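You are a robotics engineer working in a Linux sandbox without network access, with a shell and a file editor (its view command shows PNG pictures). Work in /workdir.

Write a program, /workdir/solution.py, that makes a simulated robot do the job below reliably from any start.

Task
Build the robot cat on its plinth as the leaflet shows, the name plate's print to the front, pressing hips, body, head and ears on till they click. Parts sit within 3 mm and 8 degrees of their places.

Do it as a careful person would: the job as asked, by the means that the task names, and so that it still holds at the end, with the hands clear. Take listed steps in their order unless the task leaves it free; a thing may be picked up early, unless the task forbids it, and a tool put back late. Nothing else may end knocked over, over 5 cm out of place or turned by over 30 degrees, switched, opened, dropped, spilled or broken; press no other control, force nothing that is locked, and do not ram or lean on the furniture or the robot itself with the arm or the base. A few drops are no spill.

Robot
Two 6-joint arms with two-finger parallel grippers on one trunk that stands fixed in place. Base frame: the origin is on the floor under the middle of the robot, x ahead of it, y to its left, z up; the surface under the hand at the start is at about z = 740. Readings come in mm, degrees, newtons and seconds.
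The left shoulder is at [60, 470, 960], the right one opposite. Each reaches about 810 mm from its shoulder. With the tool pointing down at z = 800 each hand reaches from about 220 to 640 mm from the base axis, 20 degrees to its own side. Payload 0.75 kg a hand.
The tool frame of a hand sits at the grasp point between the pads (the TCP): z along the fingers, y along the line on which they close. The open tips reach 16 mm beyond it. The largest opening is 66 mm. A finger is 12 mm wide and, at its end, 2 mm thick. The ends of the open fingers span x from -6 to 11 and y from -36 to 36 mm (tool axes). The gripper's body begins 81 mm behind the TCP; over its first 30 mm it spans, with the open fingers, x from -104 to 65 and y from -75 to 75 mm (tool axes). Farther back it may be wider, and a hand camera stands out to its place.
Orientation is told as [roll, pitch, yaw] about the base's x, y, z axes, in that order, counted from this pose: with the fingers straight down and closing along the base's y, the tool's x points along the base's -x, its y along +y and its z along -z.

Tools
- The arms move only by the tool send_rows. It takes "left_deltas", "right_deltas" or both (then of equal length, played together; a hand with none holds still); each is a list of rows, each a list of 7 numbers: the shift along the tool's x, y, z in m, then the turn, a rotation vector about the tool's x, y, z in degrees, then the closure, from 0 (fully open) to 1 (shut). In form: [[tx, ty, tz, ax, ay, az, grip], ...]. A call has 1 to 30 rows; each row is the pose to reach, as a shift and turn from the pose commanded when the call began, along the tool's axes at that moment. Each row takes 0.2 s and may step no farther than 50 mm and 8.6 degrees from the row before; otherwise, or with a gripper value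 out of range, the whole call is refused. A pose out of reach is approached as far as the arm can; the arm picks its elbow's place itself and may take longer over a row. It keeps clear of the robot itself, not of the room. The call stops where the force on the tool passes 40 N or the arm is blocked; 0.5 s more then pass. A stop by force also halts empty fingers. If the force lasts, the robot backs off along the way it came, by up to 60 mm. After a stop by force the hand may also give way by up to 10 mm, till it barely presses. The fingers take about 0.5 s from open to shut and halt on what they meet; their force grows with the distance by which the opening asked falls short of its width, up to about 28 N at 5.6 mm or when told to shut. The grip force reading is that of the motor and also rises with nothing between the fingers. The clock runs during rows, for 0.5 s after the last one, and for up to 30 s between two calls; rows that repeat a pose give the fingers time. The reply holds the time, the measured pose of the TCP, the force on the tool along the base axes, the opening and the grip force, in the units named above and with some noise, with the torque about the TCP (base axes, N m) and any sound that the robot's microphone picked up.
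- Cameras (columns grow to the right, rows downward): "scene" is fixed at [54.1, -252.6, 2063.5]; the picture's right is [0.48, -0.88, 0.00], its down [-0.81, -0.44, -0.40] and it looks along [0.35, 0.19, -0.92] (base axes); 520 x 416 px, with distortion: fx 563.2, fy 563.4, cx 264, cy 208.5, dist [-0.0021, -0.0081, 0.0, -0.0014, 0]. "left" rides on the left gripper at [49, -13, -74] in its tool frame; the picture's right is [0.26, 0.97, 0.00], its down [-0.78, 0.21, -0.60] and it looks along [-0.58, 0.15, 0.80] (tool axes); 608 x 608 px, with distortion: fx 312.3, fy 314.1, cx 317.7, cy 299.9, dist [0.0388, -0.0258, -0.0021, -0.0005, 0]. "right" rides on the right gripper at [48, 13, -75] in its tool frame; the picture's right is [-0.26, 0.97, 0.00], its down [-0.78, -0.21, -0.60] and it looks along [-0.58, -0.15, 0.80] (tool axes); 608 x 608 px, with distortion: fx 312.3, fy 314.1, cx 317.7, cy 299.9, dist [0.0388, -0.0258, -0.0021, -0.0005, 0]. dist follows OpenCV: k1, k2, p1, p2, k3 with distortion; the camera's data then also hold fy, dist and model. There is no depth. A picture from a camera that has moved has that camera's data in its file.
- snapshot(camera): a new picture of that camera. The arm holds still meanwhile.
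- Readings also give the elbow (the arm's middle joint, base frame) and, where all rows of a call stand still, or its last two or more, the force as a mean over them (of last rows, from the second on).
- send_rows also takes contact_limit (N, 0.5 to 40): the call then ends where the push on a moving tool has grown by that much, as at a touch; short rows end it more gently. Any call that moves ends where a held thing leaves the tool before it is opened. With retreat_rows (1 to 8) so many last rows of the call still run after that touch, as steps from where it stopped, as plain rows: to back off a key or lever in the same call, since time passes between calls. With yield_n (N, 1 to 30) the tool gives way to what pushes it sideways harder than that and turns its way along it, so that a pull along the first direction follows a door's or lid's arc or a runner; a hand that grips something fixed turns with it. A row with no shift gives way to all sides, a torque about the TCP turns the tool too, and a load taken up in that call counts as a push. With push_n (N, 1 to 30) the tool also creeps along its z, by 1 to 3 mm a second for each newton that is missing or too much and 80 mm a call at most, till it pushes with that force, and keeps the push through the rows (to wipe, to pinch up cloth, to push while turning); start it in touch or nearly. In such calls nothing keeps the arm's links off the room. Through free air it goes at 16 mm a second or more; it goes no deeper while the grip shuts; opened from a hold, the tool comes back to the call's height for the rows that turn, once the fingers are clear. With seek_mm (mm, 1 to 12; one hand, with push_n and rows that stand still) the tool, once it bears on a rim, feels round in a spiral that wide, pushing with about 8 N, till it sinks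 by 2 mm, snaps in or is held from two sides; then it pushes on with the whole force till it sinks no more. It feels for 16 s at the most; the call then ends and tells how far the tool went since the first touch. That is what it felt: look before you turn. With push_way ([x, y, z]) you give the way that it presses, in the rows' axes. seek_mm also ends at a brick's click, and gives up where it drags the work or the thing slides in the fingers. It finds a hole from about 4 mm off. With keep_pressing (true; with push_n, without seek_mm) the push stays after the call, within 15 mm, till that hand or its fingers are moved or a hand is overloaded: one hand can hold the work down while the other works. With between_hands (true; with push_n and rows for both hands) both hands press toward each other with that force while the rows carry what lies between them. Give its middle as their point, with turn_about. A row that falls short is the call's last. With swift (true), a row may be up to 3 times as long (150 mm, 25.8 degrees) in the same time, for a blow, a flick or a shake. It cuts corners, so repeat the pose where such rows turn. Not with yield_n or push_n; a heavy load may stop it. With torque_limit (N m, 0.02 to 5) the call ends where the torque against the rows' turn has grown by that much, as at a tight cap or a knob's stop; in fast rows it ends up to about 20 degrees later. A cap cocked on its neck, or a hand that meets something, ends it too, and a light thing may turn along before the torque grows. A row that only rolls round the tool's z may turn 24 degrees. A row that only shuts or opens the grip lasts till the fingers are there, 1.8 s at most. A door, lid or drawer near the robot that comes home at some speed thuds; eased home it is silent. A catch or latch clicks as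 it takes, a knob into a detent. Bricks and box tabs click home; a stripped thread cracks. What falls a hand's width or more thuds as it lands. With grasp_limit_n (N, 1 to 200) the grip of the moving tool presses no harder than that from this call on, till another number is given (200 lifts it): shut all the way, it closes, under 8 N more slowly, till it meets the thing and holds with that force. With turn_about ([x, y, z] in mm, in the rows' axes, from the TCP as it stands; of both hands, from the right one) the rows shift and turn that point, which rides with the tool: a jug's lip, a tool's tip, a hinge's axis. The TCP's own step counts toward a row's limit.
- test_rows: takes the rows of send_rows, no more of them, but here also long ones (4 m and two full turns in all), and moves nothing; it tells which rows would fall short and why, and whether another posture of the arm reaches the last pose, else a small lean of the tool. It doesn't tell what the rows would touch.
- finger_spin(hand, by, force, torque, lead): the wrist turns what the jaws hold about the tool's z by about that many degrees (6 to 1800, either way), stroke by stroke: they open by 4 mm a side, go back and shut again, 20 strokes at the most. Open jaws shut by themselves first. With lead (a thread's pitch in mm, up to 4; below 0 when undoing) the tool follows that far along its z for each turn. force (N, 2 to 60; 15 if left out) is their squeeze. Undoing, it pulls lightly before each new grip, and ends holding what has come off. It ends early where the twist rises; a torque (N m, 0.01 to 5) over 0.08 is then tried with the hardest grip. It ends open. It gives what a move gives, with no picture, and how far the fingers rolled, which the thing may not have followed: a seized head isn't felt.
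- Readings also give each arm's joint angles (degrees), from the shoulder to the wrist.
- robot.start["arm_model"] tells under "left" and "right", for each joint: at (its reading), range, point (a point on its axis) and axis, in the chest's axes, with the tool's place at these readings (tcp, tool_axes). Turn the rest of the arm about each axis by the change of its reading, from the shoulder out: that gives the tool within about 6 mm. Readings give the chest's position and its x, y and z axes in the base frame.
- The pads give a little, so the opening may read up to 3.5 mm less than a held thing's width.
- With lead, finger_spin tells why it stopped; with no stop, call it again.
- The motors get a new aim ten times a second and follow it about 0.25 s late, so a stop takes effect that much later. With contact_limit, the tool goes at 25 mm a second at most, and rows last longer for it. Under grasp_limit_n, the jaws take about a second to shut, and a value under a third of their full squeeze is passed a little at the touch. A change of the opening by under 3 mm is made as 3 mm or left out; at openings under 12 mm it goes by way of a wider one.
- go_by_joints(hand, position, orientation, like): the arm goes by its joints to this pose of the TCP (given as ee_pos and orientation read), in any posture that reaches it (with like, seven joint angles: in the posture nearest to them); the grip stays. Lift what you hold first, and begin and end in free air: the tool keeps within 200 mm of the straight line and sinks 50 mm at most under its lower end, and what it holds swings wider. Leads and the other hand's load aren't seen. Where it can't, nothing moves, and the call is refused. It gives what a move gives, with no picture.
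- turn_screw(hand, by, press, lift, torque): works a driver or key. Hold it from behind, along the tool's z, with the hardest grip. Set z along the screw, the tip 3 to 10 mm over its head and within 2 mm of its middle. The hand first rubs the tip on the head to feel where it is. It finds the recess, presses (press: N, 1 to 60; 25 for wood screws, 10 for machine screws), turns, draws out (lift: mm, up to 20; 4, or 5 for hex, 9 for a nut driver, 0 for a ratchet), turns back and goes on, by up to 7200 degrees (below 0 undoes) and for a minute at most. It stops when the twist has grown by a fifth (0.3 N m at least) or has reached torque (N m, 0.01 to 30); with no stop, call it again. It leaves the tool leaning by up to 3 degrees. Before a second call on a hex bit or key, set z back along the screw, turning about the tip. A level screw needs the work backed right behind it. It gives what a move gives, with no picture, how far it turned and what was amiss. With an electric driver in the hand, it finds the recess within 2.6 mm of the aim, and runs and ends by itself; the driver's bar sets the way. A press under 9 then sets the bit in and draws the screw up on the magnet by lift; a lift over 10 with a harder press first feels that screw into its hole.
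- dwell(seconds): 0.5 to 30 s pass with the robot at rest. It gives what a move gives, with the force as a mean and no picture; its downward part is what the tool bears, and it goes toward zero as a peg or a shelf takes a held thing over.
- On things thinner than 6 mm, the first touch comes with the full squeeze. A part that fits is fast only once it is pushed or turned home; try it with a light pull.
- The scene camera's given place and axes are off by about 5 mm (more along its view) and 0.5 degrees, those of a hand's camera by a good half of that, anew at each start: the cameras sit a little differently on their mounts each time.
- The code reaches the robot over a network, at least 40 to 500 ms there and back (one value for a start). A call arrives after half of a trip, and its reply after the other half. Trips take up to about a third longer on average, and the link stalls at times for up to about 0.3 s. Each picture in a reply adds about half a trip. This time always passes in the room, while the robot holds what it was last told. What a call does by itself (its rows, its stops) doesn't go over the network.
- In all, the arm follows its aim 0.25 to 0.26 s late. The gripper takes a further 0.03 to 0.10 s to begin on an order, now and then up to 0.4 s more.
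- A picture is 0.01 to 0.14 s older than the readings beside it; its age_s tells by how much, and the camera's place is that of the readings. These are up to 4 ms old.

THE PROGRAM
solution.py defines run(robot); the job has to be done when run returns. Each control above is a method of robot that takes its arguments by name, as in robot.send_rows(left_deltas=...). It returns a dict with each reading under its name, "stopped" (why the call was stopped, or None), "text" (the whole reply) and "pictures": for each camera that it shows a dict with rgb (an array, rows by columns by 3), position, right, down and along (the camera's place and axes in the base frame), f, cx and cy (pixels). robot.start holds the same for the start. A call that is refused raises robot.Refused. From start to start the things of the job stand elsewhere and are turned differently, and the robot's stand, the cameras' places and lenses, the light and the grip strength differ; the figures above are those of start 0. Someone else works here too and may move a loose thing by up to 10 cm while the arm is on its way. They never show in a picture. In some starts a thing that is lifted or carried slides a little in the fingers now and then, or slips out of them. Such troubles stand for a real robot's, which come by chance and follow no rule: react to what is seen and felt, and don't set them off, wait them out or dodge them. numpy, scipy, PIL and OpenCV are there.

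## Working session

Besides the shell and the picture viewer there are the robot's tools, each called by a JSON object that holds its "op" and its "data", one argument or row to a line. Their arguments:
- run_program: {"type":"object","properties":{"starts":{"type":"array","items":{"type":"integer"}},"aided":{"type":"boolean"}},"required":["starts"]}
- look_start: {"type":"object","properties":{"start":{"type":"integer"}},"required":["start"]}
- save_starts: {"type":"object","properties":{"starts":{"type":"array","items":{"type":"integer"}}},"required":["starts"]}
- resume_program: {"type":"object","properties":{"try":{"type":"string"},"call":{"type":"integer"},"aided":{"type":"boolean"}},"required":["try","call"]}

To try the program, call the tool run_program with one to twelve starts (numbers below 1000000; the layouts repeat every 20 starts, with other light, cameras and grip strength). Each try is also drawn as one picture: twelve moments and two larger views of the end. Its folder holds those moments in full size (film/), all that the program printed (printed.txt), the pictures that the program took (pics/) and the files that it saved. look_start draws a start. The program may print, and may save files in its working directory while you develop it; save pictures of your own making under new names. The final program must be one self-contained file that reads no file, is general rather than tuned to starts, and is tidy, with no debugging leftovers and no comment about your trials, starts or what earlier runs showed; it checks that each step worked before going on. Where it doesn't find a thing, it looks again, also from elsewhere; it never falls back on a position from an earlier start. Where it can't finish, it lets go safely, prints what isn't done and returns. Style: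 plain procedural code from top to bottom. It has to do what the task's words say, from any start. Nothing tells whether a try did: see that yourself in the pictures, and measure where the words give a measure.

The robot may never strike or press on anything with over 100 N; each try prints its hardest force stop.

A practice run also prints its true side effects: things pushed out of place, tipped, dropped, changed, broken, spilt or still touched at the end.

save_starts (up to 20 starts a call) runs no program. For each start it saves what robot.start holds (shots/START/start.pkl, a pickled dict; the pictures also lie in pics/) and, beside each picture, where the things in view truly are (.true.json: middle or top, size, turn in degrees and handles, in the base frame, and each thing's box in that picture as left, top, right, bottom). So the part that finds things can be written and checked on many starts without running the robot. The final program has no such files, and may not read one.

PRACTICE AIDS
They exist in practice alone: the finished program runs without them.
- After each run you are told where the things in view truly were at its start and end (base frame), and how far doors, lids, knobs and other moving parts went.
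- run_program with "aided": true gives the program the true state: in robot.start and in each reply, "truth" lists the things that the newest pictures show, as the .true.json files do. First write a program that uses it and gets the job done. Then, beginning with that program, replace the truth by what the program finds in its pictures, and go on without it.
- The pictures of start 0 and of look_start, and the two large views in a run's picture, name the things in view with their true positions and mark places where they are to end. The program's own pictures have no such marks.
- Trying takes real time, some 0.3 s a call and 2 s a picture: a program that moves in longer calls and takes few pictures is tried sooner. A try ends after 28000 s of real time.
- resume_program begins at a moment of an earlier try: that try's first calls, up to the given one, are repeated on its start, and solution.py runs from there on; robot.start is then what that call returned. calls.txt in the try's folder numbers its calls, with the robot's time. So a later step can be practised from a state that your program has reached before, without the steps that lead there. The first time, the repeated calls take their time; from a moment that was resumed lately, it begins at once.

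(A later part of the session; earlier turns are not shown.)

```bash
cd /workdir && cat src/d_parts.py src/e_vision.py
```

```text
# ---------------------------------------------------------------- the kit and the gripper

FRONT = (0, -1, 0)
INNER_EAR = np.array([[x, -9, z] for x, z in ((-9, 3.2), (9, 3.2), (9, 10), (0, 27.6), (-9, 10))])
MODELS = {
    "plinth": make_model(
        [(DARK, block(0, 0, 2, 150, 128, 20, 3)), (DARK, block(0, 0, 0, 120, 100, 2)),
         (DARK, block(0, -49, 22, 40, 6, 8))] + [(STEEL, peg(x, 8, 22, 8, 8, 61, 1.3, 2.4)) for x in (-22, 22)]),
    "head": make_model(
        [(ORANGE, block(0, 0, 0, 76, 52, 54, 7.3))] + [(ORANGE, peg(x, 0, 54, 8, 8, 9, 1.5, 2.3)) for x in (-20, 20)],
        [(FRONT, loop(1, [0, -26, 25.7], 60.2, 38.2, 11.4))]
        + [(FRONT, circle(1, [x, -26, 30], 10.3)) for x in (-13.8, 13.8)]),
    "hips": make_model(
        [(BLUE, block(0, 0, 0, 78, 44, 22, 4.1)), (BLUE, peg(0, 0, 22, 24, 12, 14, 2, 3)),
         (BLUE, block(0, 34, 0, 22, 36, 7, 2)), (BLUE, peg(0, 40, 7, 8, 8, 14, 1.5, 2.4)),
         (STEEL, np.vstack([circle(1, [0, y, 11], 11.5) for y in (-22, -23.5)]))]),
    "boot": make_model(
        [(RED, block(0, 0, 0, 36, 52, 22, 5.2))] + [(WHITE, ball(x, -23.5, 10, 4)) for x in (-9, 0, 9)],
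        [(UP, loop(2, [0, 10, 22], 8.6, 8.6))]),
    "collar": make_model(
        [(GREEN, block(0, 0, 0, 44, 40, 10, 3)), (STEEL, ball(0, -23.5, 5, 4.8))],
        [(UP, loop(2, [0, 0, 10], 12.6, 12.6))]),
    "plate": make_model(
        [(BRASS, block(0, 0, 0, 56, 16, 17.8))],
        [(FRONT, loop(1, [-8.6, -8, 8.4], 11.3, 9.3)), (FRONT, loop(1, [7.1, -8, 8.4], 13.8, 9.3))]),
    "arm": make_model(
        [(ORANGE, block(0, 0, 0, 22, 28, 56, 3)),
         (STEEL, np.vstack([circle(0, [x, 0, 43.7], 16) for x in (11, 11.9)]))],
        [((-1, 0, 0), loop(0, [-11, 0, 23.9], 5.6, 47.8))]),
    "tail": make_model(
        [(ORANGE, block(0, 0, 0, 22, 22, 20, 3.1)),
         (ORANGE, np.vstack([circle(2, [0, -2.6, z], 11) for z in (19, 40.8)])),
         (ORANGE, np.vstack([circle(2, [0, 0, 0], 1) * [11, 12.8, 1] + end for end in ([0, -2.6, 40.8], [0, 13.4, 67.2])])),
         (WHITE, ball(0, 13.4, 67.2, 7))]),
    "ear": make_model(
        [(ORANGE, np.vstack([block(0, 0, 0, 26, 18, 10.2), block(0, 0, 1, 3.1, 18, 33)]))],
        [(FRONT, INNER_EAR)]),
    "body": make_model(
        [(WHITE, block(0, 0, 0, 66, 48, 62, 4.1)), (WHITE, peg(0, 0, 62, 12, 12, 24, 2, 3))]
        + [(WHITE, peg(x, 0, 16, 4, 12, 34, 1, 3)) for x in (-39, 39)],
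        [(FRONT, loop(1, [0, -24, 29.7], 46, 40, 5)), (FRONT, circle(1, [-7.8, -24, 34.2], 21.5)),
         (FRONT, loop(1, [0, -24, 16.7], 37, 5))]),
    "leg": make_model(
        [(GREY, np.vstack([circle(2, [0, 0, z], 25) for z in (0, 26)]))],
        [(UP, circle(2, [0, 0, 26], 12)), (-UP, circle(2, [0, 0, 0], 12))]),
}
# Prints, holes and trimmings that tell which way round a part lies: the way each faces, and its outline.
TRIMS = {
    "head": [(FRONT, loop(1, [0, -26, 25.7], 60.2, 38.2, 11.4))],
    "boot": [(UP, loop(2, [0, 10, 22], 8.6, 8.6)), (FRONT, loop(1, [0, -26.5, 10], 25, 7))],
    "collar": [(unit(FRONT + UP), ball(0, -24, 5, 4.2))],
    "plate": [(FRONT, loop(1, [0, -8, 8.4], 29, 9.5))],
    "arm": [((1, 0, 0), circle(0, [11.9, 0, 43.7], 16)), ((-1, 0, 0), loop(0, [-11, 0, 23.9], 5.6, 47.8))],
    "ear": [(FRONT, INNER_EAR)],
    "body": [(FRONT, loop(1, [0, -24, 29.7], 46, 40, 5))],
}
RESTS = {kind: rests(model)[:2 if kind == "leg" else None] for kind, model in MODELS.items()}

# The leaflet's steps: each part with its seat in the plinth's frame.
STEPS = [("plate", shift(0, -49, 22)), ("boot", shift(-22, -2, 22)), ("boot", shift(22, -2, 22)),
         ("leg", shift(-22, 8, 44)), ("leg", shift(22, 8, 44)), ("hips", shift(0, 8, 70)), ("tail", shift(0, 48, 77)),
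         ("body", shift(0, 8, 92)), ("arm", shift(-44.4, 8, 94) @ turn(2, 180)), ("arm", shift(44.4, 8, 94)),
         ("collar", shift(0, 8, 154)), ("head", shift(0, 8, 164)), ("ear", shift(-20, 8, 218)), ("ear", shift(20, 8, 218))]
# What each part goes onto, how far above its seat it meets that and where it hangs clear of it, and which parts click.
BEARER = dict(plate="plinth", boot="plinth", leg="plinth", hips="plinth", tail="hips", body="hips", arm="body",
              collar="body", head="body", ear="head")
DEPTH = dict(plate=9, boot=61, leg=39, hips=13, tail=14, body=14, arm=48, collar=24, head=14, ear=9)
HOVER = {kind: depth + (26 if kind == "arm" else 16) for kind, depth in DEPTH.items()}
CLICKS = ("hips", "body", "head", "ear")

# Where a part can be pinched: the point, the line along which the fingers close, the width there, and a cost.
WIDE, DEEP, HIGH = np.eye(3)
HOLDS = {
    "plinth": [((x, 8, 50), turn(2, yaw)[:3, 1], width, cost) for x in (-22, 22) for yaw, width, cost in
               ((0, 8, 0), (30, 11, 1), (-30, 11, 1), (60, 11, 2), (-60, 11, 2), (90, 8, 2))] + [((0, 12, 42), WIDE, 52, 1)],
    "plate": [((0, 0, 10), DEEP, 16, 0), ((0, 0, 10), WIDE, 56, 3), ((0, 0, 9), HIGH, 18, 1)],
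    "boot": [((0, 0, 12), DEEP, 52, 0), ((0, 6, 12), WIDE, 36, 0), ((0, -8, 11), HIGH, 22, 0)],
    "leg": [((0, 0, 14), DEEP, 25, 0), ((0, 0, 14), WIDE, 25, 0)],
    "hips": [((0, 0, 32), DEEP, 12, 0), ((0, 0, 32), WIDE, 24, 0), ((0, 0, 17), DEEP, 44, 0.5)],
    "tail": [((0, 0, 11), WIDE, 22, 0), ((0, 0, 11), DEEP, 22, 0), ((0, -2.6, 31), WIDE, 11, 2),
             ((0, -2.6, 31), DEEP, 11, 2)],
    "body": [((0, 0, 48), DEEP, 48, 0), ((0, 0, 34), DEEP, 48, 0.3), ((0, 0, 72), WIDE, 12, 1), ((0, 0, 72), DEEP, 12, 1)],
    "arm": [((2, 0, 32), DEEP, 28, 0), ((2, 0, 44), DEEP, 28, 0.5), ((0, 0, 30), WIDE, 22, 1)],
    "collar": [((0, 0, 8), WIDE, 44, 0), ((-14, 0, 8), DEEP, 40, 2), ((14, 0, 8), DEEP, 40, 2)],
    "head": [((0, 0, 36), DEEP, 52, 0), ((0, 0, 63), WIDE, 48, 3)],
    "ear": [((0, 0, 13), DEEP, 18, 0), ((0, 0, 9), WIDE, 26, 2)],
}

# One finger's cross sections from its tip on: z, the span in x, and the span outward from the gap.
FINGER = np.array([[16, -1.72, 8.24, 0, 1.8], [-30, -17.69, 17.55, 4.28, 21.56], [-50, -23, 28, 6, 25],
                   [-62, -23, 22, 7, 27], [-81, -23, 22, 7, 27]])
PAD = np.array([3.0, 0.0, 10.5])
WIDEST = 66.0
# Rail, hand camera, camera housing and wrist, as boxes in the tool's frame.
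HOUSING = [((-28, -75, -111), (28, 75, -81)), ((20, -28, -105), (66, 28, -64)), ((-104, -25, -135), (-20, 25, -81)),
           ((-135, -25, -165), (-40, 25, -111)), ((-40, -40, -235), (40, 40, -111))]


def finger_points(sections, side, gap):
    return np.array([[x, side * (y + gap / 2), z] for z, *spans in sections for x in spans[:2] for y in spans[2:]])


def box_points(low, high, spacing):
    """A grid of points on the faces of a box."""
    lines = [np.linspace(a, b, int(np.ceil((b - a) / spacing)) + 1) for a, b in zip(low, high)]
    points = np.array(list(itertools.product(*lines)))
    return points[((points == low) | (points == high)).any(1)]


def gripper_probes():
    """Points of the shut gripper, the way each goes as it opens, and the room that each needs around it."""
    heights = np.array([16, 10, 3, -5, -15, -27, -40, -52, -68])
    sections = np.array([np.interp(-heights, -FINGER[:, 0], column) for column in FINGER.T]).T
    rows = [[x, side * y, z, side / 2, (16 - z) / 30] for side in (-1, 1) for z, x0, x1, y0, y1 in sections
            for x in np.linspace(x0, x1, 2 + int((x1 - x0) / 13)) for y in (y0, y1)]
    rows += [[*point, 0, 4] for low, high in HOUSING for point in box_points(low, high, 30)]
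    rows = np.array(rows)
    return rows[:, :3], rows[:, 3:4] * [0, 1, 0], rows[:, 4]


PROBES, PROBE_WAYS, PROBE_ROOM = gripper_probes()


# ---------------------------------------------------------------- fitting models to pictures

# Direction of each colour in the plane of log(R / G) and log(B / G), its spread and its least strength.
HUES = {RED: (-2, 20, 0.2), ORANGE: (-55, 17, 0.18), BRASS: (-77, 13, 0.2),
        GREEN: (-138, 16, 0.4), BLUE: (110, 24, 0.14)}
CONTRAST = np.array([[0.33, 0.34, 0.33], [1.1, -1.1, 0.0], [-0.4, -0.4, 0.8]], np.float32)


def likeness(rgb, colour):
    """How well pixels match a colour, from 0 to 1."""
    if colour in (PRINT, STEEL):
        return np.ones(rgb.shape[:-1], np.float32)
    g = rgb[..., 1] + 8
    a, b = np.log((rgb[..., 0] + 8) / g), np.log((rgb[..., 2] + 8) / g)
    if colour in HUES:
        hue, spread, least = HUES[colour]
        off = np.abs(wrap(np.degrees(np.arctan2(b, a)) - hue))
        return np.clip((spread - off) / 8 + 0.5, 0, 1) * np.clip((np.hypot(a, b) - least) / 0.12 + 0.5, 0, 1)
    plain = np.clip((0.17 - np.hypot(a - 0.01, b - (-0.03 if colour == WHITE else 0.04))) / 0.08 + 0.5, 0, 1)
    low, high = {WHITE: (75, 400), GREY: (55, 400), DARK: (-50, 190)}[colour]
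    return plain * np.clip(np.minimum(g - low, high - g) / 30 + 0.5, 0, 1)


def project(view, points):
    """Pixels of points that are given in the camera's frame."""
    z = np.maximum(points[..., 2], 1.0)
    x, y = points[..., 0] / z, points[..., 1] / z
    k1, k2, p1, p2 = view["dist"][:4]
    r = np.minimum(x * x + y * y, 2.0)
    grow = 1 + k1 * r + k2 * r * r + 2 * p1 * np.clip(y, -2, 2) + 2 * p2 * np.clip(x, -2, 2)
    return np.stack([(x * grow + p2 * r) * view["f"] + view["cx"], (y * grow + p1 * r) * view["fy"] + view["cy"]], -1)


def sample(image, pixels):
    at = np.clip(pixels + 0.5, 0, np.array(image.shape[1::-1]) - 1).astype(int)
    return image[at[..., 1], at[..., 0]]


def edge_points(model, eye, spacing):
    """Points along the outline and the creases of a model as an eye in its frame sees them."""
    a, b = model["points"][model["ends"].T]
    front, back = (((eye - a) * model[side]).sum(1) for side in ("one", "other"))
    rim = (front > 0) != (back > 0)
    away = np.linalg.norm((a + b) / 2 - eye, axis=1)
    shown = rim | (model["sharp"] & (np.minimum(front, back) > 0.12 * away))
    length = np.linalg.norm(np.cross(b - a, a - eye), axis=1) / away ** 2 * shown
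    total = np.cumsum(length)
    at = np.arange(spacing / 2, total[-1], spacing)
    k = np.searchsorted(total, at)
    points = b[k] + (a[k] - b[k]) * ((total[k] - at) / length[k])[:, None]
    out = unit(np.cross(b[k] - a[k], points - eye))
    out *= np.where((out * (model["one"][k] + model["other"][k])).sum(1) < 0, -1.0, 1.0)[:, None]
    return dict(points=points, out=out, colour=np.where(rim[k], model["colour"][k], PRINT),
                owner=model["owner"][k], edge=k)


def crossings(model, eye, points):
    """For each solid of a model: the sight lines that meet it, and at what share of their length."""
    rays = points - eye
    ways = unit(rays)
    for owner, solid in enumerate(model["solids"]):
        to = solid["middle"] - eye
        near = np.nonzero(to @ to - (ways @ to) ** 2 < solid["radius"] ** 2)[0]
        if len(near):
            planes = solid["planes"]
            rate = rays[near] @ planes[:, :3].T + 1e-9
            share = (-0.3 - planes[:, 3] - planes[:, :3] @ eye) / rate
            enter = np.where(rate < 0, share, 0.0).max(1)
            met = enter < np.where(rate > 0, share, np.inf).min(1)
            yield owner, near[met], enter[met]


def visible_edges(view, camera, items, poses, spacing):
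    """The edge points of the measured items that no item hides."""
    eye, found = camera[:3, 3], []
    for number, (item, T) in enumerate(zip(items, poses)):
        if item["weight"]:
            e = edge_points(item["model"], apply(inverse(T), eye), spacing / view["f"])
            found.append(dict(e, points=apply(T, e["points"]), out=e["out"] @ T[:3, :3].T,
                              item=np.full(len(e["owner"]), number)))
    e = {key: np.concatenate([f[key] for f in found]) for key in found[0]}
    seen = apply(inverse(camera), e["points"])
    keep = (seen[:, 2] > 15) & sample(view["clear"], project(view, seen))
    e = {key: value[keep] for key, value in e.items()}
    keep, e["backed"] = np.ones(len(e["item"]), bool), np.zeros(len(e["item"]), bool)
    for number, (item, T) in enumerate(zip(items, poses)):
        V = inverse(T)
        for owner, met, share in crossings(item["model"], apply(V, eye), apply(V, e["points"])):
            foreign = (e["item"][met] != number) | (e["owner"][met] != owner)
            keep[met[foreign & (share < 1)]] = False
            e["backed"][met[foreign & (e["colour"][met] == item["model"]["solids"][owner]["colour"])]] = True
    return {key: value[keep] for key, value in e.items()}


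def find_edges(view, camera, e, reach):
    """Adds to edge points where the picture has edges across them, and how good those are."""
    V = inverse(camera)
    seen = apply(V, e["points"])
    pixels = project(view, seen)
    slope = np.stack([project(view, seen + 0.1 * V[:3, k]) - pixels for k in range(3)], -1) / 0.1
    along = unit(np.einsum("nij,nj->ni", slope, np.cross(e["out"], e["points"] - camera[:3, 3])))
    across = along[:, ::-1] * [1, -1]
    across *= np.sign(np.einsum("ni,nij,nj->n", across, slope, e["out"]) + 1e-9)[:, None]
    steps = np.arange(-reach - 3, reach + 4)
    line = pixels[:, None] + steps[:, None] * across[:, None]
    rgb = sum(cv2.remap(view["image"], (line + side * along[:, None]).astype(np.float32), None, cv2.INTER_LINEAR,
                        borderMode=cv2.BORDER_REPLICATE).astype(np.float32) for side in (-1.5, 0, 1.5)) / 3
    change = np.linalg.norm((rgb[:, 3:-1] - rgb[:, 1:-3]) @ CONTRAST.T, axis=2)
    before, here, after = change[:, :-2], change[:, 1:-1], change[:, 2:]
    strength = (here / (0.07 * rgb[:, 3:-3].mean(2) + 4)) ** 2
    good = np.where((here > before) & (here >= after), strength / (1 + strength), 0.0)
    for colour in set(e["colour"]) - {PRINT, STEEL}:
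        k = e["colour"] == colour
        like = likeness(rgb[k], colour)
        good[k] *= (0.25 + 0.75 * like[:, :-6]) * (1 - 0.75 * like[:, 6:] * ~e["backed"][k, None])
    good[(e["colour"] == PRINT) | (e["colour"] == STEEL) | e["backed"]] *= 0.6
    where = steps[3:-3] + np.clip((after - before) / np.maximum(4 * here - 2 * before - 2 * after, 1e-3), -0.5, 0.5)
    best = np.argsort(-good, axis=1)[:, :5]
    e.update(pixels=pixels, across=across, pull=np.einsum("ni,nij->nj", across, slope),
             where=np.take_along_axis(where, best, 1), good=np.take_along_axis(good, best, 1))


def freedom(pivot, spread):
    """A rigid motion about a pivot: the usual sizes of its shifts and turns, or a matrix of such motions."""
    spread = np.asarray(spread, float)
    return np.array(pivot, float), np.diag(spread)[:, spread > 0] if spread.ndim == 1 else spread


def moved(thing, columns, x):
    T = thing["pose"]
    for name, (pivot, basis) in thing["free"].items():
        T = motion(basis @ x[columns[name]], pivot) @ T
    return T


def measure(views, items, columns, x, reach, spacing):
    """Edge findings in all views, with the pixels that they move by for each unknown."""
    poses, found = [moved(item, columns, x) for item in items], []
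    for number, view in enumerate(views):
        camera = moved(view, columns, x)
        e = visible_edges(view, camera, items, poses, spacing)
        if not len(e["item"]):
            continue
        find_edges(view, camera, e, reach)
        rate = np.zeros((len(e["item"]), len(x)), np.float32)
        movers = [(item, e["item"] == k, 1) for k, item in enumerate(items) if item["weight"]]
        for thing, rows, sign in movers + [(view, e["item"] >= 0, -1)]:
            for name, (pivot, basis) in thing["free"].items():
                lever, pull = e["points"][rows] - pivot - (basis @ x[columns[name]])[:3], e["pull"][rows]
                rate[rows, columns[name]] += sign * np.c_[pull, np.radians(np.cross(lever, pull))] @ basis
        found.append(dict(e, rate=rate, view=np.full(len(rate), number),
                          weight=np.array([item["weight"] for item in items])[e["item"]] * spacing / 12))
    return {key: np.concatenate([f[key] for f in found]) for key in found[0]} if found else None


def best_start(e, x, reach):
    """Among many likely changes of the unknowns, the one that puts the most points near edges."""
    bins = np.arange(-reach - 4, reach + 5)
    near = (e["good"][:, :, None] * np.exp(-(e["where"][:, :, None] - bins) ** 2 / 10)).max(1) * e["weight"][:, None]
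    draws = np.random.default_rng(0).normal(size=(3, 300, len(x)))
    draws[:, 0] = 0
    best = np.zeros(len(x))
    for size, draw in zip((0.9, 0.5, 0.25), draws):
        tries = best + size * draw
        at = np.clip(e["rate"] @ tries.T - bins[0] + 0.5, 0, len(bins) - 1).astype(int)
        best = tries[np.argmax(np.take_along_axis(near, at, 1).sum(0) - 0.1 * ((x + tries) ** 2).sum(1))]
    return best


def fit(views, items, reach=12):
    """Moves items and cameras within their freedoms till the models' edges lie on those in the views.

    Freedoms of the same name move together. Items of weight 0 only hide others.
    """
    sizes = {name: basis.shape[1] for thing in views + items for name, (_, basis) in thing["free"].items()}
    columns = {name: slice(end - sizes[name], end) for name, end in zip(sizes, np.cumsum(list(sizes.values())))}
    x = np.zeros(sum(sizes.values()))
    sure = np.eye(len(x))
    count, support = np.zeros((2, len(views), len(items)))
    rounds = [(reach, 6.0, (3.0, 2.5, 2.0, 2.0)), (7, 4.0, (2.5, 2.0, 1.5, 1.2)), (4, 3.0, (1.2, 1.0, 0.8, 0.8))]
    for number, (width, spacing, blurs) in enumerate(rounds if reach > 7 else rounds[1:]):
        e = measure(views, items, columns, x, width, spacing)
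        if e is None:
            break
        change = best_start(e, x, width) if width > 7 and len(x) < 20 else np.zeros(len(x))
        for blur in blurs:
            miss = e["where"] - (e["rate"] @ change)[:, None]
            vote = e["good"] * np.exp(-miss ** 2 / (2 * blur ** 2))
            trust = e["weight"] / (vote.sum(1) + 0.12) / (0.6 * blur) ** 2
            sure = (e["rate"].T * (trust * vote.sum(1))) @ e["rate"] + np.eye(len(x))
            change += np.linalg.solve(sure, e["rate"].T @ (trust * (vote * miss).sum(1)) - x - change)
        x = x + change
        hit = ((np.abs(e["where"] - (e["rate"] @ change)[:, None]) < 1.3) * e["good"]).max(1) > 0.15
        count[:], support[:] = 0, 0
        np.add.at(count, (e["view"], e["item"]), 1)
        np.add.at(support, (e["view"], e["item"]), hit)
    return dict(poses=[moved(item, columns, x) for item in items], count=count, support=support,
                cameras=[moved(view, columns, x) for view in views], sure=sure,
                x={name: x[where] for name, where in columns.items()})
```

```bash
cd /workdir && cat src/f_robot.py src/g_paths.py
```

```text
# ---------------------------------------------------------------- driving the soft joints

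JOINT_LOW = np.array([-60.0, -80.0, 24.0, -165.0, 10.0, -165.0])
JOINT_HIGH = np.array([110.0, 68.8, 160.0, 165.0, 120.0, 165.0])
JOINT_STOP = np.array([174.0, 69.8, 177.0, 174.0, 125.5, 174.0])
STIFFNESS = np.array([1.5, 3.0, 3.0, 1.5, 1.5, 0.5])
EMPTY = 3.0
# Link, mass in kg and centre of the arm's heavy pieces.
MASSES = [(1, 0.8, (20, 0, 200)), (2, 0.75, (0, 0, 180)), (4, 0.12, (0, 0, 45)), (6, 0.62, (-15, 0, -100))]
# By how much each joint misses its command: through friction, for each N m of weight, and always.
# These are first guesses with their spreads; every free move improves them.
LAG = np.array([[0.17, 0, 0], [1.12, 0.2, 0], [0.43, 0.11, 0], [0.17, 0.7, 0], [0.26, 0.2, 0], [0.2, 0.3, 0]])
LAG_SPREAD = np.array([[0.06, 0, 0.03], [0.2, 0.06, 0.3], [0.12, 0.06, 0.3], [0.06, 0.3, 0.1], [0.08, 0.2, 0.15],
                       [0.08, 0.2, 0.05]])


def tool_reading(reply, hand):
    roll, pitch, yaw = reply[hand + "_orientation"]
    return shift(*reply[hand + "_ee_pos"]) @ turn(2, yaw) @ turn(1, pitch) @ turn(0, roll) @ turn(1, 180)


def camera_reading(picture):
    T = frame(picture["right"], picture["down"], picture["along"], picture["position"])
    u, _, v = np.linalg.svd(T[:3, :3])
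    T[:3, :3] = u @ v
    return T


def new_arm(start, hand):
    """An arm's state. Its errors are those of its six joints, of its base and of its camera's mount."""
    tool = tool_reading(start, hand)
    q = joints_for(hand, tool)
    return dict(hand=hand, q=q, command=q, grip=0.0, gap=start[hand + "_finger_gap"], part=None, hold=None, aloft=False,
                origin=None, errors=np.zeros(18), mount=inverse(tool) @ camera_reading(start["pictures"][hand]),
                lag=LAG.copy(), lag_doubt=np.array([np.diag(spread ** 2) for spread in LAG_SPREAD]))


def base_of(arm):
    return motion(arm["errors"][6:12], SHOULDER[arm["hand"]])


def tool_at(arm, q):
    return base_of(arm) @ links(arm["hand"], q + arm["errors"][:6])[-1]


def tool_of(arm):
    return tool_at(arm, arm["q"])


def eye_of(arm):
    return motion(arm["errors"][12:], arm["mount"][:3, 3]) @ arm["mount"]


def joints_to(arm, T):
    """The joint readings at which the tool truly has these poses."""
    return joints_for(arm["hand"], inverse(base_of(arm)) @ T) - arm["errors"][:6]


def in_range(q):
    return ((q > JOINT_LOW) & (q < JOINT_HIGH)).all(-1)


def torques(hand, q, loads):
    """Joint torques in N m from loads (link, point in its frame, force)."""
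    frames, s = np.array(links(hand, q)), -SIDE[hand]
    axes = frames[np.arange(6), :3, [2, 1, 1, 2, 1, 2]] * np.array([s, 1, 1, s, 1, s])[:, None]
    return sum((np.cross(apply(frames[link], point) - frames[:6, :3, 3], force) * axes).sum(1) * (np.arange(6) <= link)
               for link, point, force in loads) / 1000


def lag_terms(arm, q, way):
    weight = torques(arm["hand"], q, [(link, centre, -9.81 * mass * UP) for link, mass, centre in MASSES])
    return np.c_[-way, weight, np.ones(6)]


def command_for(arm, q, way, push=(0, 0, 0)):
    """The command that brings joints moving this way to q, with the finger pads pushing so."""
    give = torques(arm["hand"], q, [(6, PAD, np.array(push, float))]) / STIFFNESS
    return np.minimum(q - (lag_terms(arm, q, way) * arm["lag"]).sum(1) + give, JOINT_STOP)


def learn_lag(arm, way):
    """Improves the lag of the joints that have just moved freely."""
    for j, terms in enumerate(lag_terms(arm, arm["q"], way)):
        if abs(way[j]) == 1:
            doubt = arm["lag_doubt"][j]
            gain = doubt @ terms / (terms @ doubt @ terms + 0.14 ** 2)
            arm["lag"][j] += gain * np.clip(arm["q"][j] - arm["command"][j] - terms @ arm["lag"][j], -0.6, 0.6)
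            doubt += np.diag(LAG_SPREAD[j] ** 2) / 300 - np.outer(gain, terms @ doubt)


def take_reading(arm, tool):
    q = joints_for(arm["hand"], tool)
    if np.isfinite(q).all():
        arm["q"] = q
    if arm["part"]:
        arm["part"]["pose"] = tool_of(arm) @ arm["hold"]


def listen(job, reply):
    job["clicked"] |= "snap" in reply["text"] or "click" in reply["text"]


def take_reply(job, reply):
    for hand, arm in job["arms"].items():
        arm.update(q=np.delete(reply[hand + "_joint angles"], 2), gap=reply[hand + "_finger_gap"])
        take_reading(arm, tool_reading(reply, hand))
    listen(job, reply)


def fix_command(job, arm):
    """Rows count from the commanded pose, which is unsure at first and after a stop: sets it outright."""
    command = command_for(arm, arm["q"], np.zeros(6))
    T = links(arm["hand"], command)[-1] @ turn(1, 180)
    angles = np.degrees([np.arctan2(T[2, 1], T[2, 2]), -np.arcsin(T[2, 0]), np.arctan2(T[1, 0], T[0, 0])])
    reply = job["robot"].go_by_joints(hand=arm["hand"], position=T[:3, 3].tolist(), orientation=angles.tolist(),
                                      like=np.insert(arm["q"], 2, 0.0).tolist())
    take_reply(job, reply)
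    arm["command"] = arm["q"] if reply["stopped"] else command


def send(job, arm, commands):
    """Plays joint commands, one a row unless they lie too far apart."""
    hand, rows = arm["hand"], []
    for a, b in zip([arm["command"]] + commands, commands):
        step = step_to(links(hand, a)[-1], links(hand, b)[-1])
        count = 1 + int(max(np.linalg.norm(step[:3]) / 46, np.linalg.norm(step[3:]) / 7.5))
        rows += list(np.linspace(a, b, count + 1)[1:])
    for first in range(0, len(rows), 22):
        back = inverse(links(hand, arm["command"])[-1])
        steps = [step_to(np.eye(4), back @ links(hand, q)[-1]) for q in rows[first:first + 22]]
        deltas = [np.r_[step[:3] / 1000, step[3:], arm["grip"]].tolist() for step in steps]
        reply = job["robot"].send_rows(**{hand + "_deltas": deltas})
        arm["command"] = rows[first + len(steps) - 1]
        take_reply(job, reply)
        if reply["stopped"] or "out of reach" in reply["text"]:
            arm["command"] = arm["q"]
            fix_command(job, arm)
            raise RuntimeError(f"the {hand} arm was stopped short")
        if arm["aloft"] and arm["gap"] < EMPTY:
            part, arm["part"], arm["aloft"] = arm["part"], None, False
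            part["pose"] = None
            raise RuntimeError(f"the {part['kind']} has slipped out of the fingers")


def follow(job, arm, path, push=None):
    """Takes the joints along a path, leading each by its friction. A push grows along it; without one the way is free."""
    last, way, commands = arm["q"], np.zeros(6), []
    for share, q in zip(np.linspace(0, 1, len(path) + 1)[1:], path):
        if not np.isfinite(q).all():
            raise RuntimeError(f"the {arm['hand']} arm cannot reach that far")
        new_way = np.clip(way + (q - last) / 0.2, -1, 1)
        if abs(new_way[1] - way[1]) > 0.8:
            commands.append(command_for(arm, last, new_way))
        commands.append(command_for(arm, q, new_way, np.zeros(3) if push is None else share * push))
        last, way = q, new_way
    far = np.abs(path[-1] - arm["q"]) > 0.5
    send(job, arm, commands)
    if push is None:
        learn_lag(arm, way * far)


def straight(arm, start, end, pace):
    """The joint path of a straight move, at so many mm a row."""
    step = step_to(start, end)
    count = 1 + int(max(np.linalg.norm(step[:3]), 5 * np.linalg.norm(step[3:])) / pace)
    return [joints_to(arm, motion(step * share, start[:3, 3]) @ start) for share in np.linspace(0, 1, count + 1)[1:]]


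def move(job, arm, goal, pace=12.0, push=None):
    follow(job, arm, straight(arm, tool_of(arm), goal, pace), push)


def settle(job, arm, goal, within):
    """Moves to a pose, corrects till the readings are that near to it, and returns how far off they end."""
    for tries_left in range(5, -1, -1):
        miss = np.linalg.norm(step_to(tool_of(arm), goal) * [1, 1, 0.5, 0.7, 0.7, 0.7])
        if miss < within or not tries_left:
            return miss
        move(job, arm, goal)


def bear_down(job, arm, force):
    """Lets the motors push the tool straight down from where it is. Some of the force goes into their friction."""
    send(job, arm, list(np.linspace(arm["command"], command_for(arm, arm["q"], np.zeros(6), -force * UP), 4)[[1, 2, 3, 3]]))


def set_gap(job, arm, gap):
    arm["grip"] = float(np.clip(1 - gap / WIDEST, 0, 1))
    send(job, arm, [arm["command"]] * 3)


# ---------------------------------------------------------------- keeping clear of things

# The table, the robot's own stand, and the far edge of the work area, where the leaflet leans.
ROOM = [box(np.eye(4), (0, -1500, 0), (1500, 1500, TABLE)), box(np.eye(4), (-300, -700, 700), (215, 700, 835)),
        box(shift(755, 0, TABLE) @ turn(1, 23), (0, -170, 0), (300, 430, 330))]


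def boxes_of(model, pose):
    return [box(pose, solid["points"].min(0), solid["points"].max(0)) for solid in model["solids"]]


def arm_boxes(arm):
    frames = [base_of(arm) @ T for T in links(arm["hand"], arm["q"] + arm["errors"][:6])]
    return ([box(frames[1], (-40, -50, -40), (95, 50, 335)), box(frames[2], (-40, -50, -30), (40, 50, 320)),
             box(frames[6], (-25, -60, -81), (28, 60, 16))] + [box(frames[6], *ends) for ends in HOUSING])


def obstacles(job, without=()):
    parts = [part for part in job["parts"] if part["pose"] is not None and not any(part is other for other in without)]
    return ROOM + [b for part in parts for b in boxes_of(part["model"], part["pose"])]


def room_at(points, needs, boxes, most=40.0):
    """For each set of points, how far it stays from the boxes, up to a limit."""
    room = np.full(len(points), most)
    middles = points.mean(1)
    reach = np.linalg.norm(points - middles[:, None], axis=2).max(1) + np.max(needs)
    for into, half in boxes:
        near = np.linalg.norm(np.maximum(np.abs(apply(into, middles)) - half, 0), axis=1) < reach + room
        if near.any():
            x, y, z = np.abs(into[:3, :3] @ points[near].reshape(-1, 3).T + into[:3, 3:]) - half[:, None]
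            apart = np.sqrt(sum(np.maximum(d, 0) ** 2 for d in (x, y, z))) + np.minimum(np.maximum(np.maximum(x, y), z), 0)
            room[near] = np.minimum(room[near], (apart.reshape(near.sum(), -1) - needs).min(1))
    return room


def placed(poses, points):
    """Points (one set, or one for each pose) as they lie at each of these poses."""
    return points @ poses[:, :3, :3].transpose(0, 2, 1) + poses[:, None, :3, 3]


def room_of(arm, tools, gaps, boxes, most=40.0):
    """How far the gripper and the forearm stay from the boxes at each tool pose."""
    pitch, roll = np.radians(np.nan_to_num(joints_to(arm, tools))[:, 4:].T * [[1], [-SIDE[arm["hand"]]]])
    back = np.c_[np.sin(pitch) * np.cos(roll), -np.sin(pitch) * np.sin(roll), -np.cos(pitch)]
    forearm = back[:, None] * np.arange(30.0, FOREARM, 30)[:, None] - HAND_LENGTH * UP
    probes = PROBES + PROBE_WAYS * np.reshape(gaps, (-1, 1, 1))
    return np.minimum(room_at(placed(tools, probes), PROBE_ROOM, boxes, most), room_at(placed(tools, forearm), 50, boxes, most))


def room_along(arm, path, boxes):
    """How far the arm and what it holds stay from the boxes along a joint path."""
    tools = np.array([tool_at(arm, q) for q in path])
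    room = room_of(arm, tools, arm["gap"], boxes)
    if arm["part"]:
        return np.minimum(room, room_at(placed(tools @ arm["hold"], arm["part"]["model"]["dots"][::3]), 0, boxes))
    return room


def raised(arm, T, up, inward=0.0, reach=590.0):
    """The joints for a pose lifted so far, and drawn toward the shoulder at least as far as the reach demands."""
    wrist = apply(T, [0, 0, -HAND_LENGTH]) + UP * up - apply(base_of(arm), SHOULDER[arm["hand"]])
    out = np.hypot(*wrist[:2])
    inward = max(inward, out - np.sqrt(max(reach ** 2 - wrist[2] ** 2, 0)))
    return joints_to(arm, shift(*(-wrist[:2] / out * inward), up) @ T)


def backed_off(tools, distance):
    """Tool poses moved up by a distance, within the plane of their fingers' faces."""
    y, above = tools[..., :3, 1], tools.copy()
    above[..., :3, 3] += unit(UP - y * y[..., 2:]) * distance
    return above


def way_out(arm, T, boxes, least):
    """The joint path that backs the tool off from a pose till the fingers are free to open and shut."""
    path = []
    for distance in range(12, 300, 12):
        path.append(raised(arm, backed_off(T, distance), 0, 0, 601.0))
        room = min(room_along(dict(arm, gap=gap), path[-1:], boxes)[0] for gap in np.linspace(0, WIDEST, 4))
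        if distance >= least and (room > 12 or not in_range(path[-1])):
            break
    return path


def swing(arm, a, b):
    """The joint path from one posture to another, in rows at full pace."""
    marks = [tool_at(arm, q) for q in np.linspace(a, b, 5)]
    steps = np.array([step_to(u, v) for u, v in zip(marks, marks[1:])])
    rows = 4 * max(np.linalg.norm(steps[:, :3], axis=1).max() / 36, np.linalg.norm(steps[:, 3:], axis=1).max() / 7)
    return list(np.linspace(a, b, int(rows) + 2)[1:])


def travel(job, arm, goal, margin=22.0):
    """Goes to a pose by the lowest way that keeps clear of everything."""
    boxes = obstacles(job, [arm["part"]]) + arm_boxes(job["arms"][OTHER[arm["hand"]]])
    start, end = tool_of(arm), joints_to(arm, goal)
    if not in_range(end):
        raise RuntimeError(f"the {arm['hand']} arm cannot reach that far")
    detours = []
    for q, T in ((arm["q"], start), (end, goal)):
        least = min(margin, room_along(arm, [q], boxes)[0] - 3)
        vias = [(up + inward, inward, raised(arm, T, up, inward)) for up in (25, 60, 110, 170, 240) for inward in (0, 80, 160)]
        detours.append([(0, q, least)] + [(cost, via, margin) for cost, inward, via in vias if in_range(via)
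                                          and room_along(arm, np.linspace(q, via, 2 + cost // 25), boxes).min()
                                          >= (least if inward else min(least, 2))])
    for first, second in sorted(itertools.product(*detours), key=lambda pair: pair[0][0] + pair[1][0]):
        between = np.linspace(first[1], second[1], 2 * len(swing(arm, first[1], second[1])) + 1)
        grown = 3.0 * np.arange(len(between))
        if (room_along(arm, between, boxes) >= np.minimum(margin, np.minimum(first[2] + grown, second[2] + grown[::-1]))).all():
            stops = [arm["q"]] + [via[1] for via in (first, second) if via[0]] + [end]
            path = [q for a, b in zip(stops, stops[1:]) for q in swing(arm, a, b)]
            before = path[-2] if len(path) > 1 else arm["q"]
            return follow(job, arm, path[:-1] + [0.3 * before + 0.7 * end, end])
    raise RuntimeError(f"the {arm['hand']} arm finds no free way")


def pointing(position, azimuth, tilt, roll=0.0):
    """The tool pose whose fingers lean from straight down toward an azimuth."""
    return shift(*position) @ turn(2, azimuth) @ turn(1, 180 - tilt) @ turn(2, roll)


def park(job, arm):
    """Takes an arm out of the other's way and out of the scene camera's view of the work."""
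    side = SIDE[arm["hand"]]
    goal = pointing((170, side * 220, 1020), -side * 66, 0)
    if np.linalg.norm(step_to(tool_of(arm), goal)) > 25:
        travel(job, arm, goal)
```

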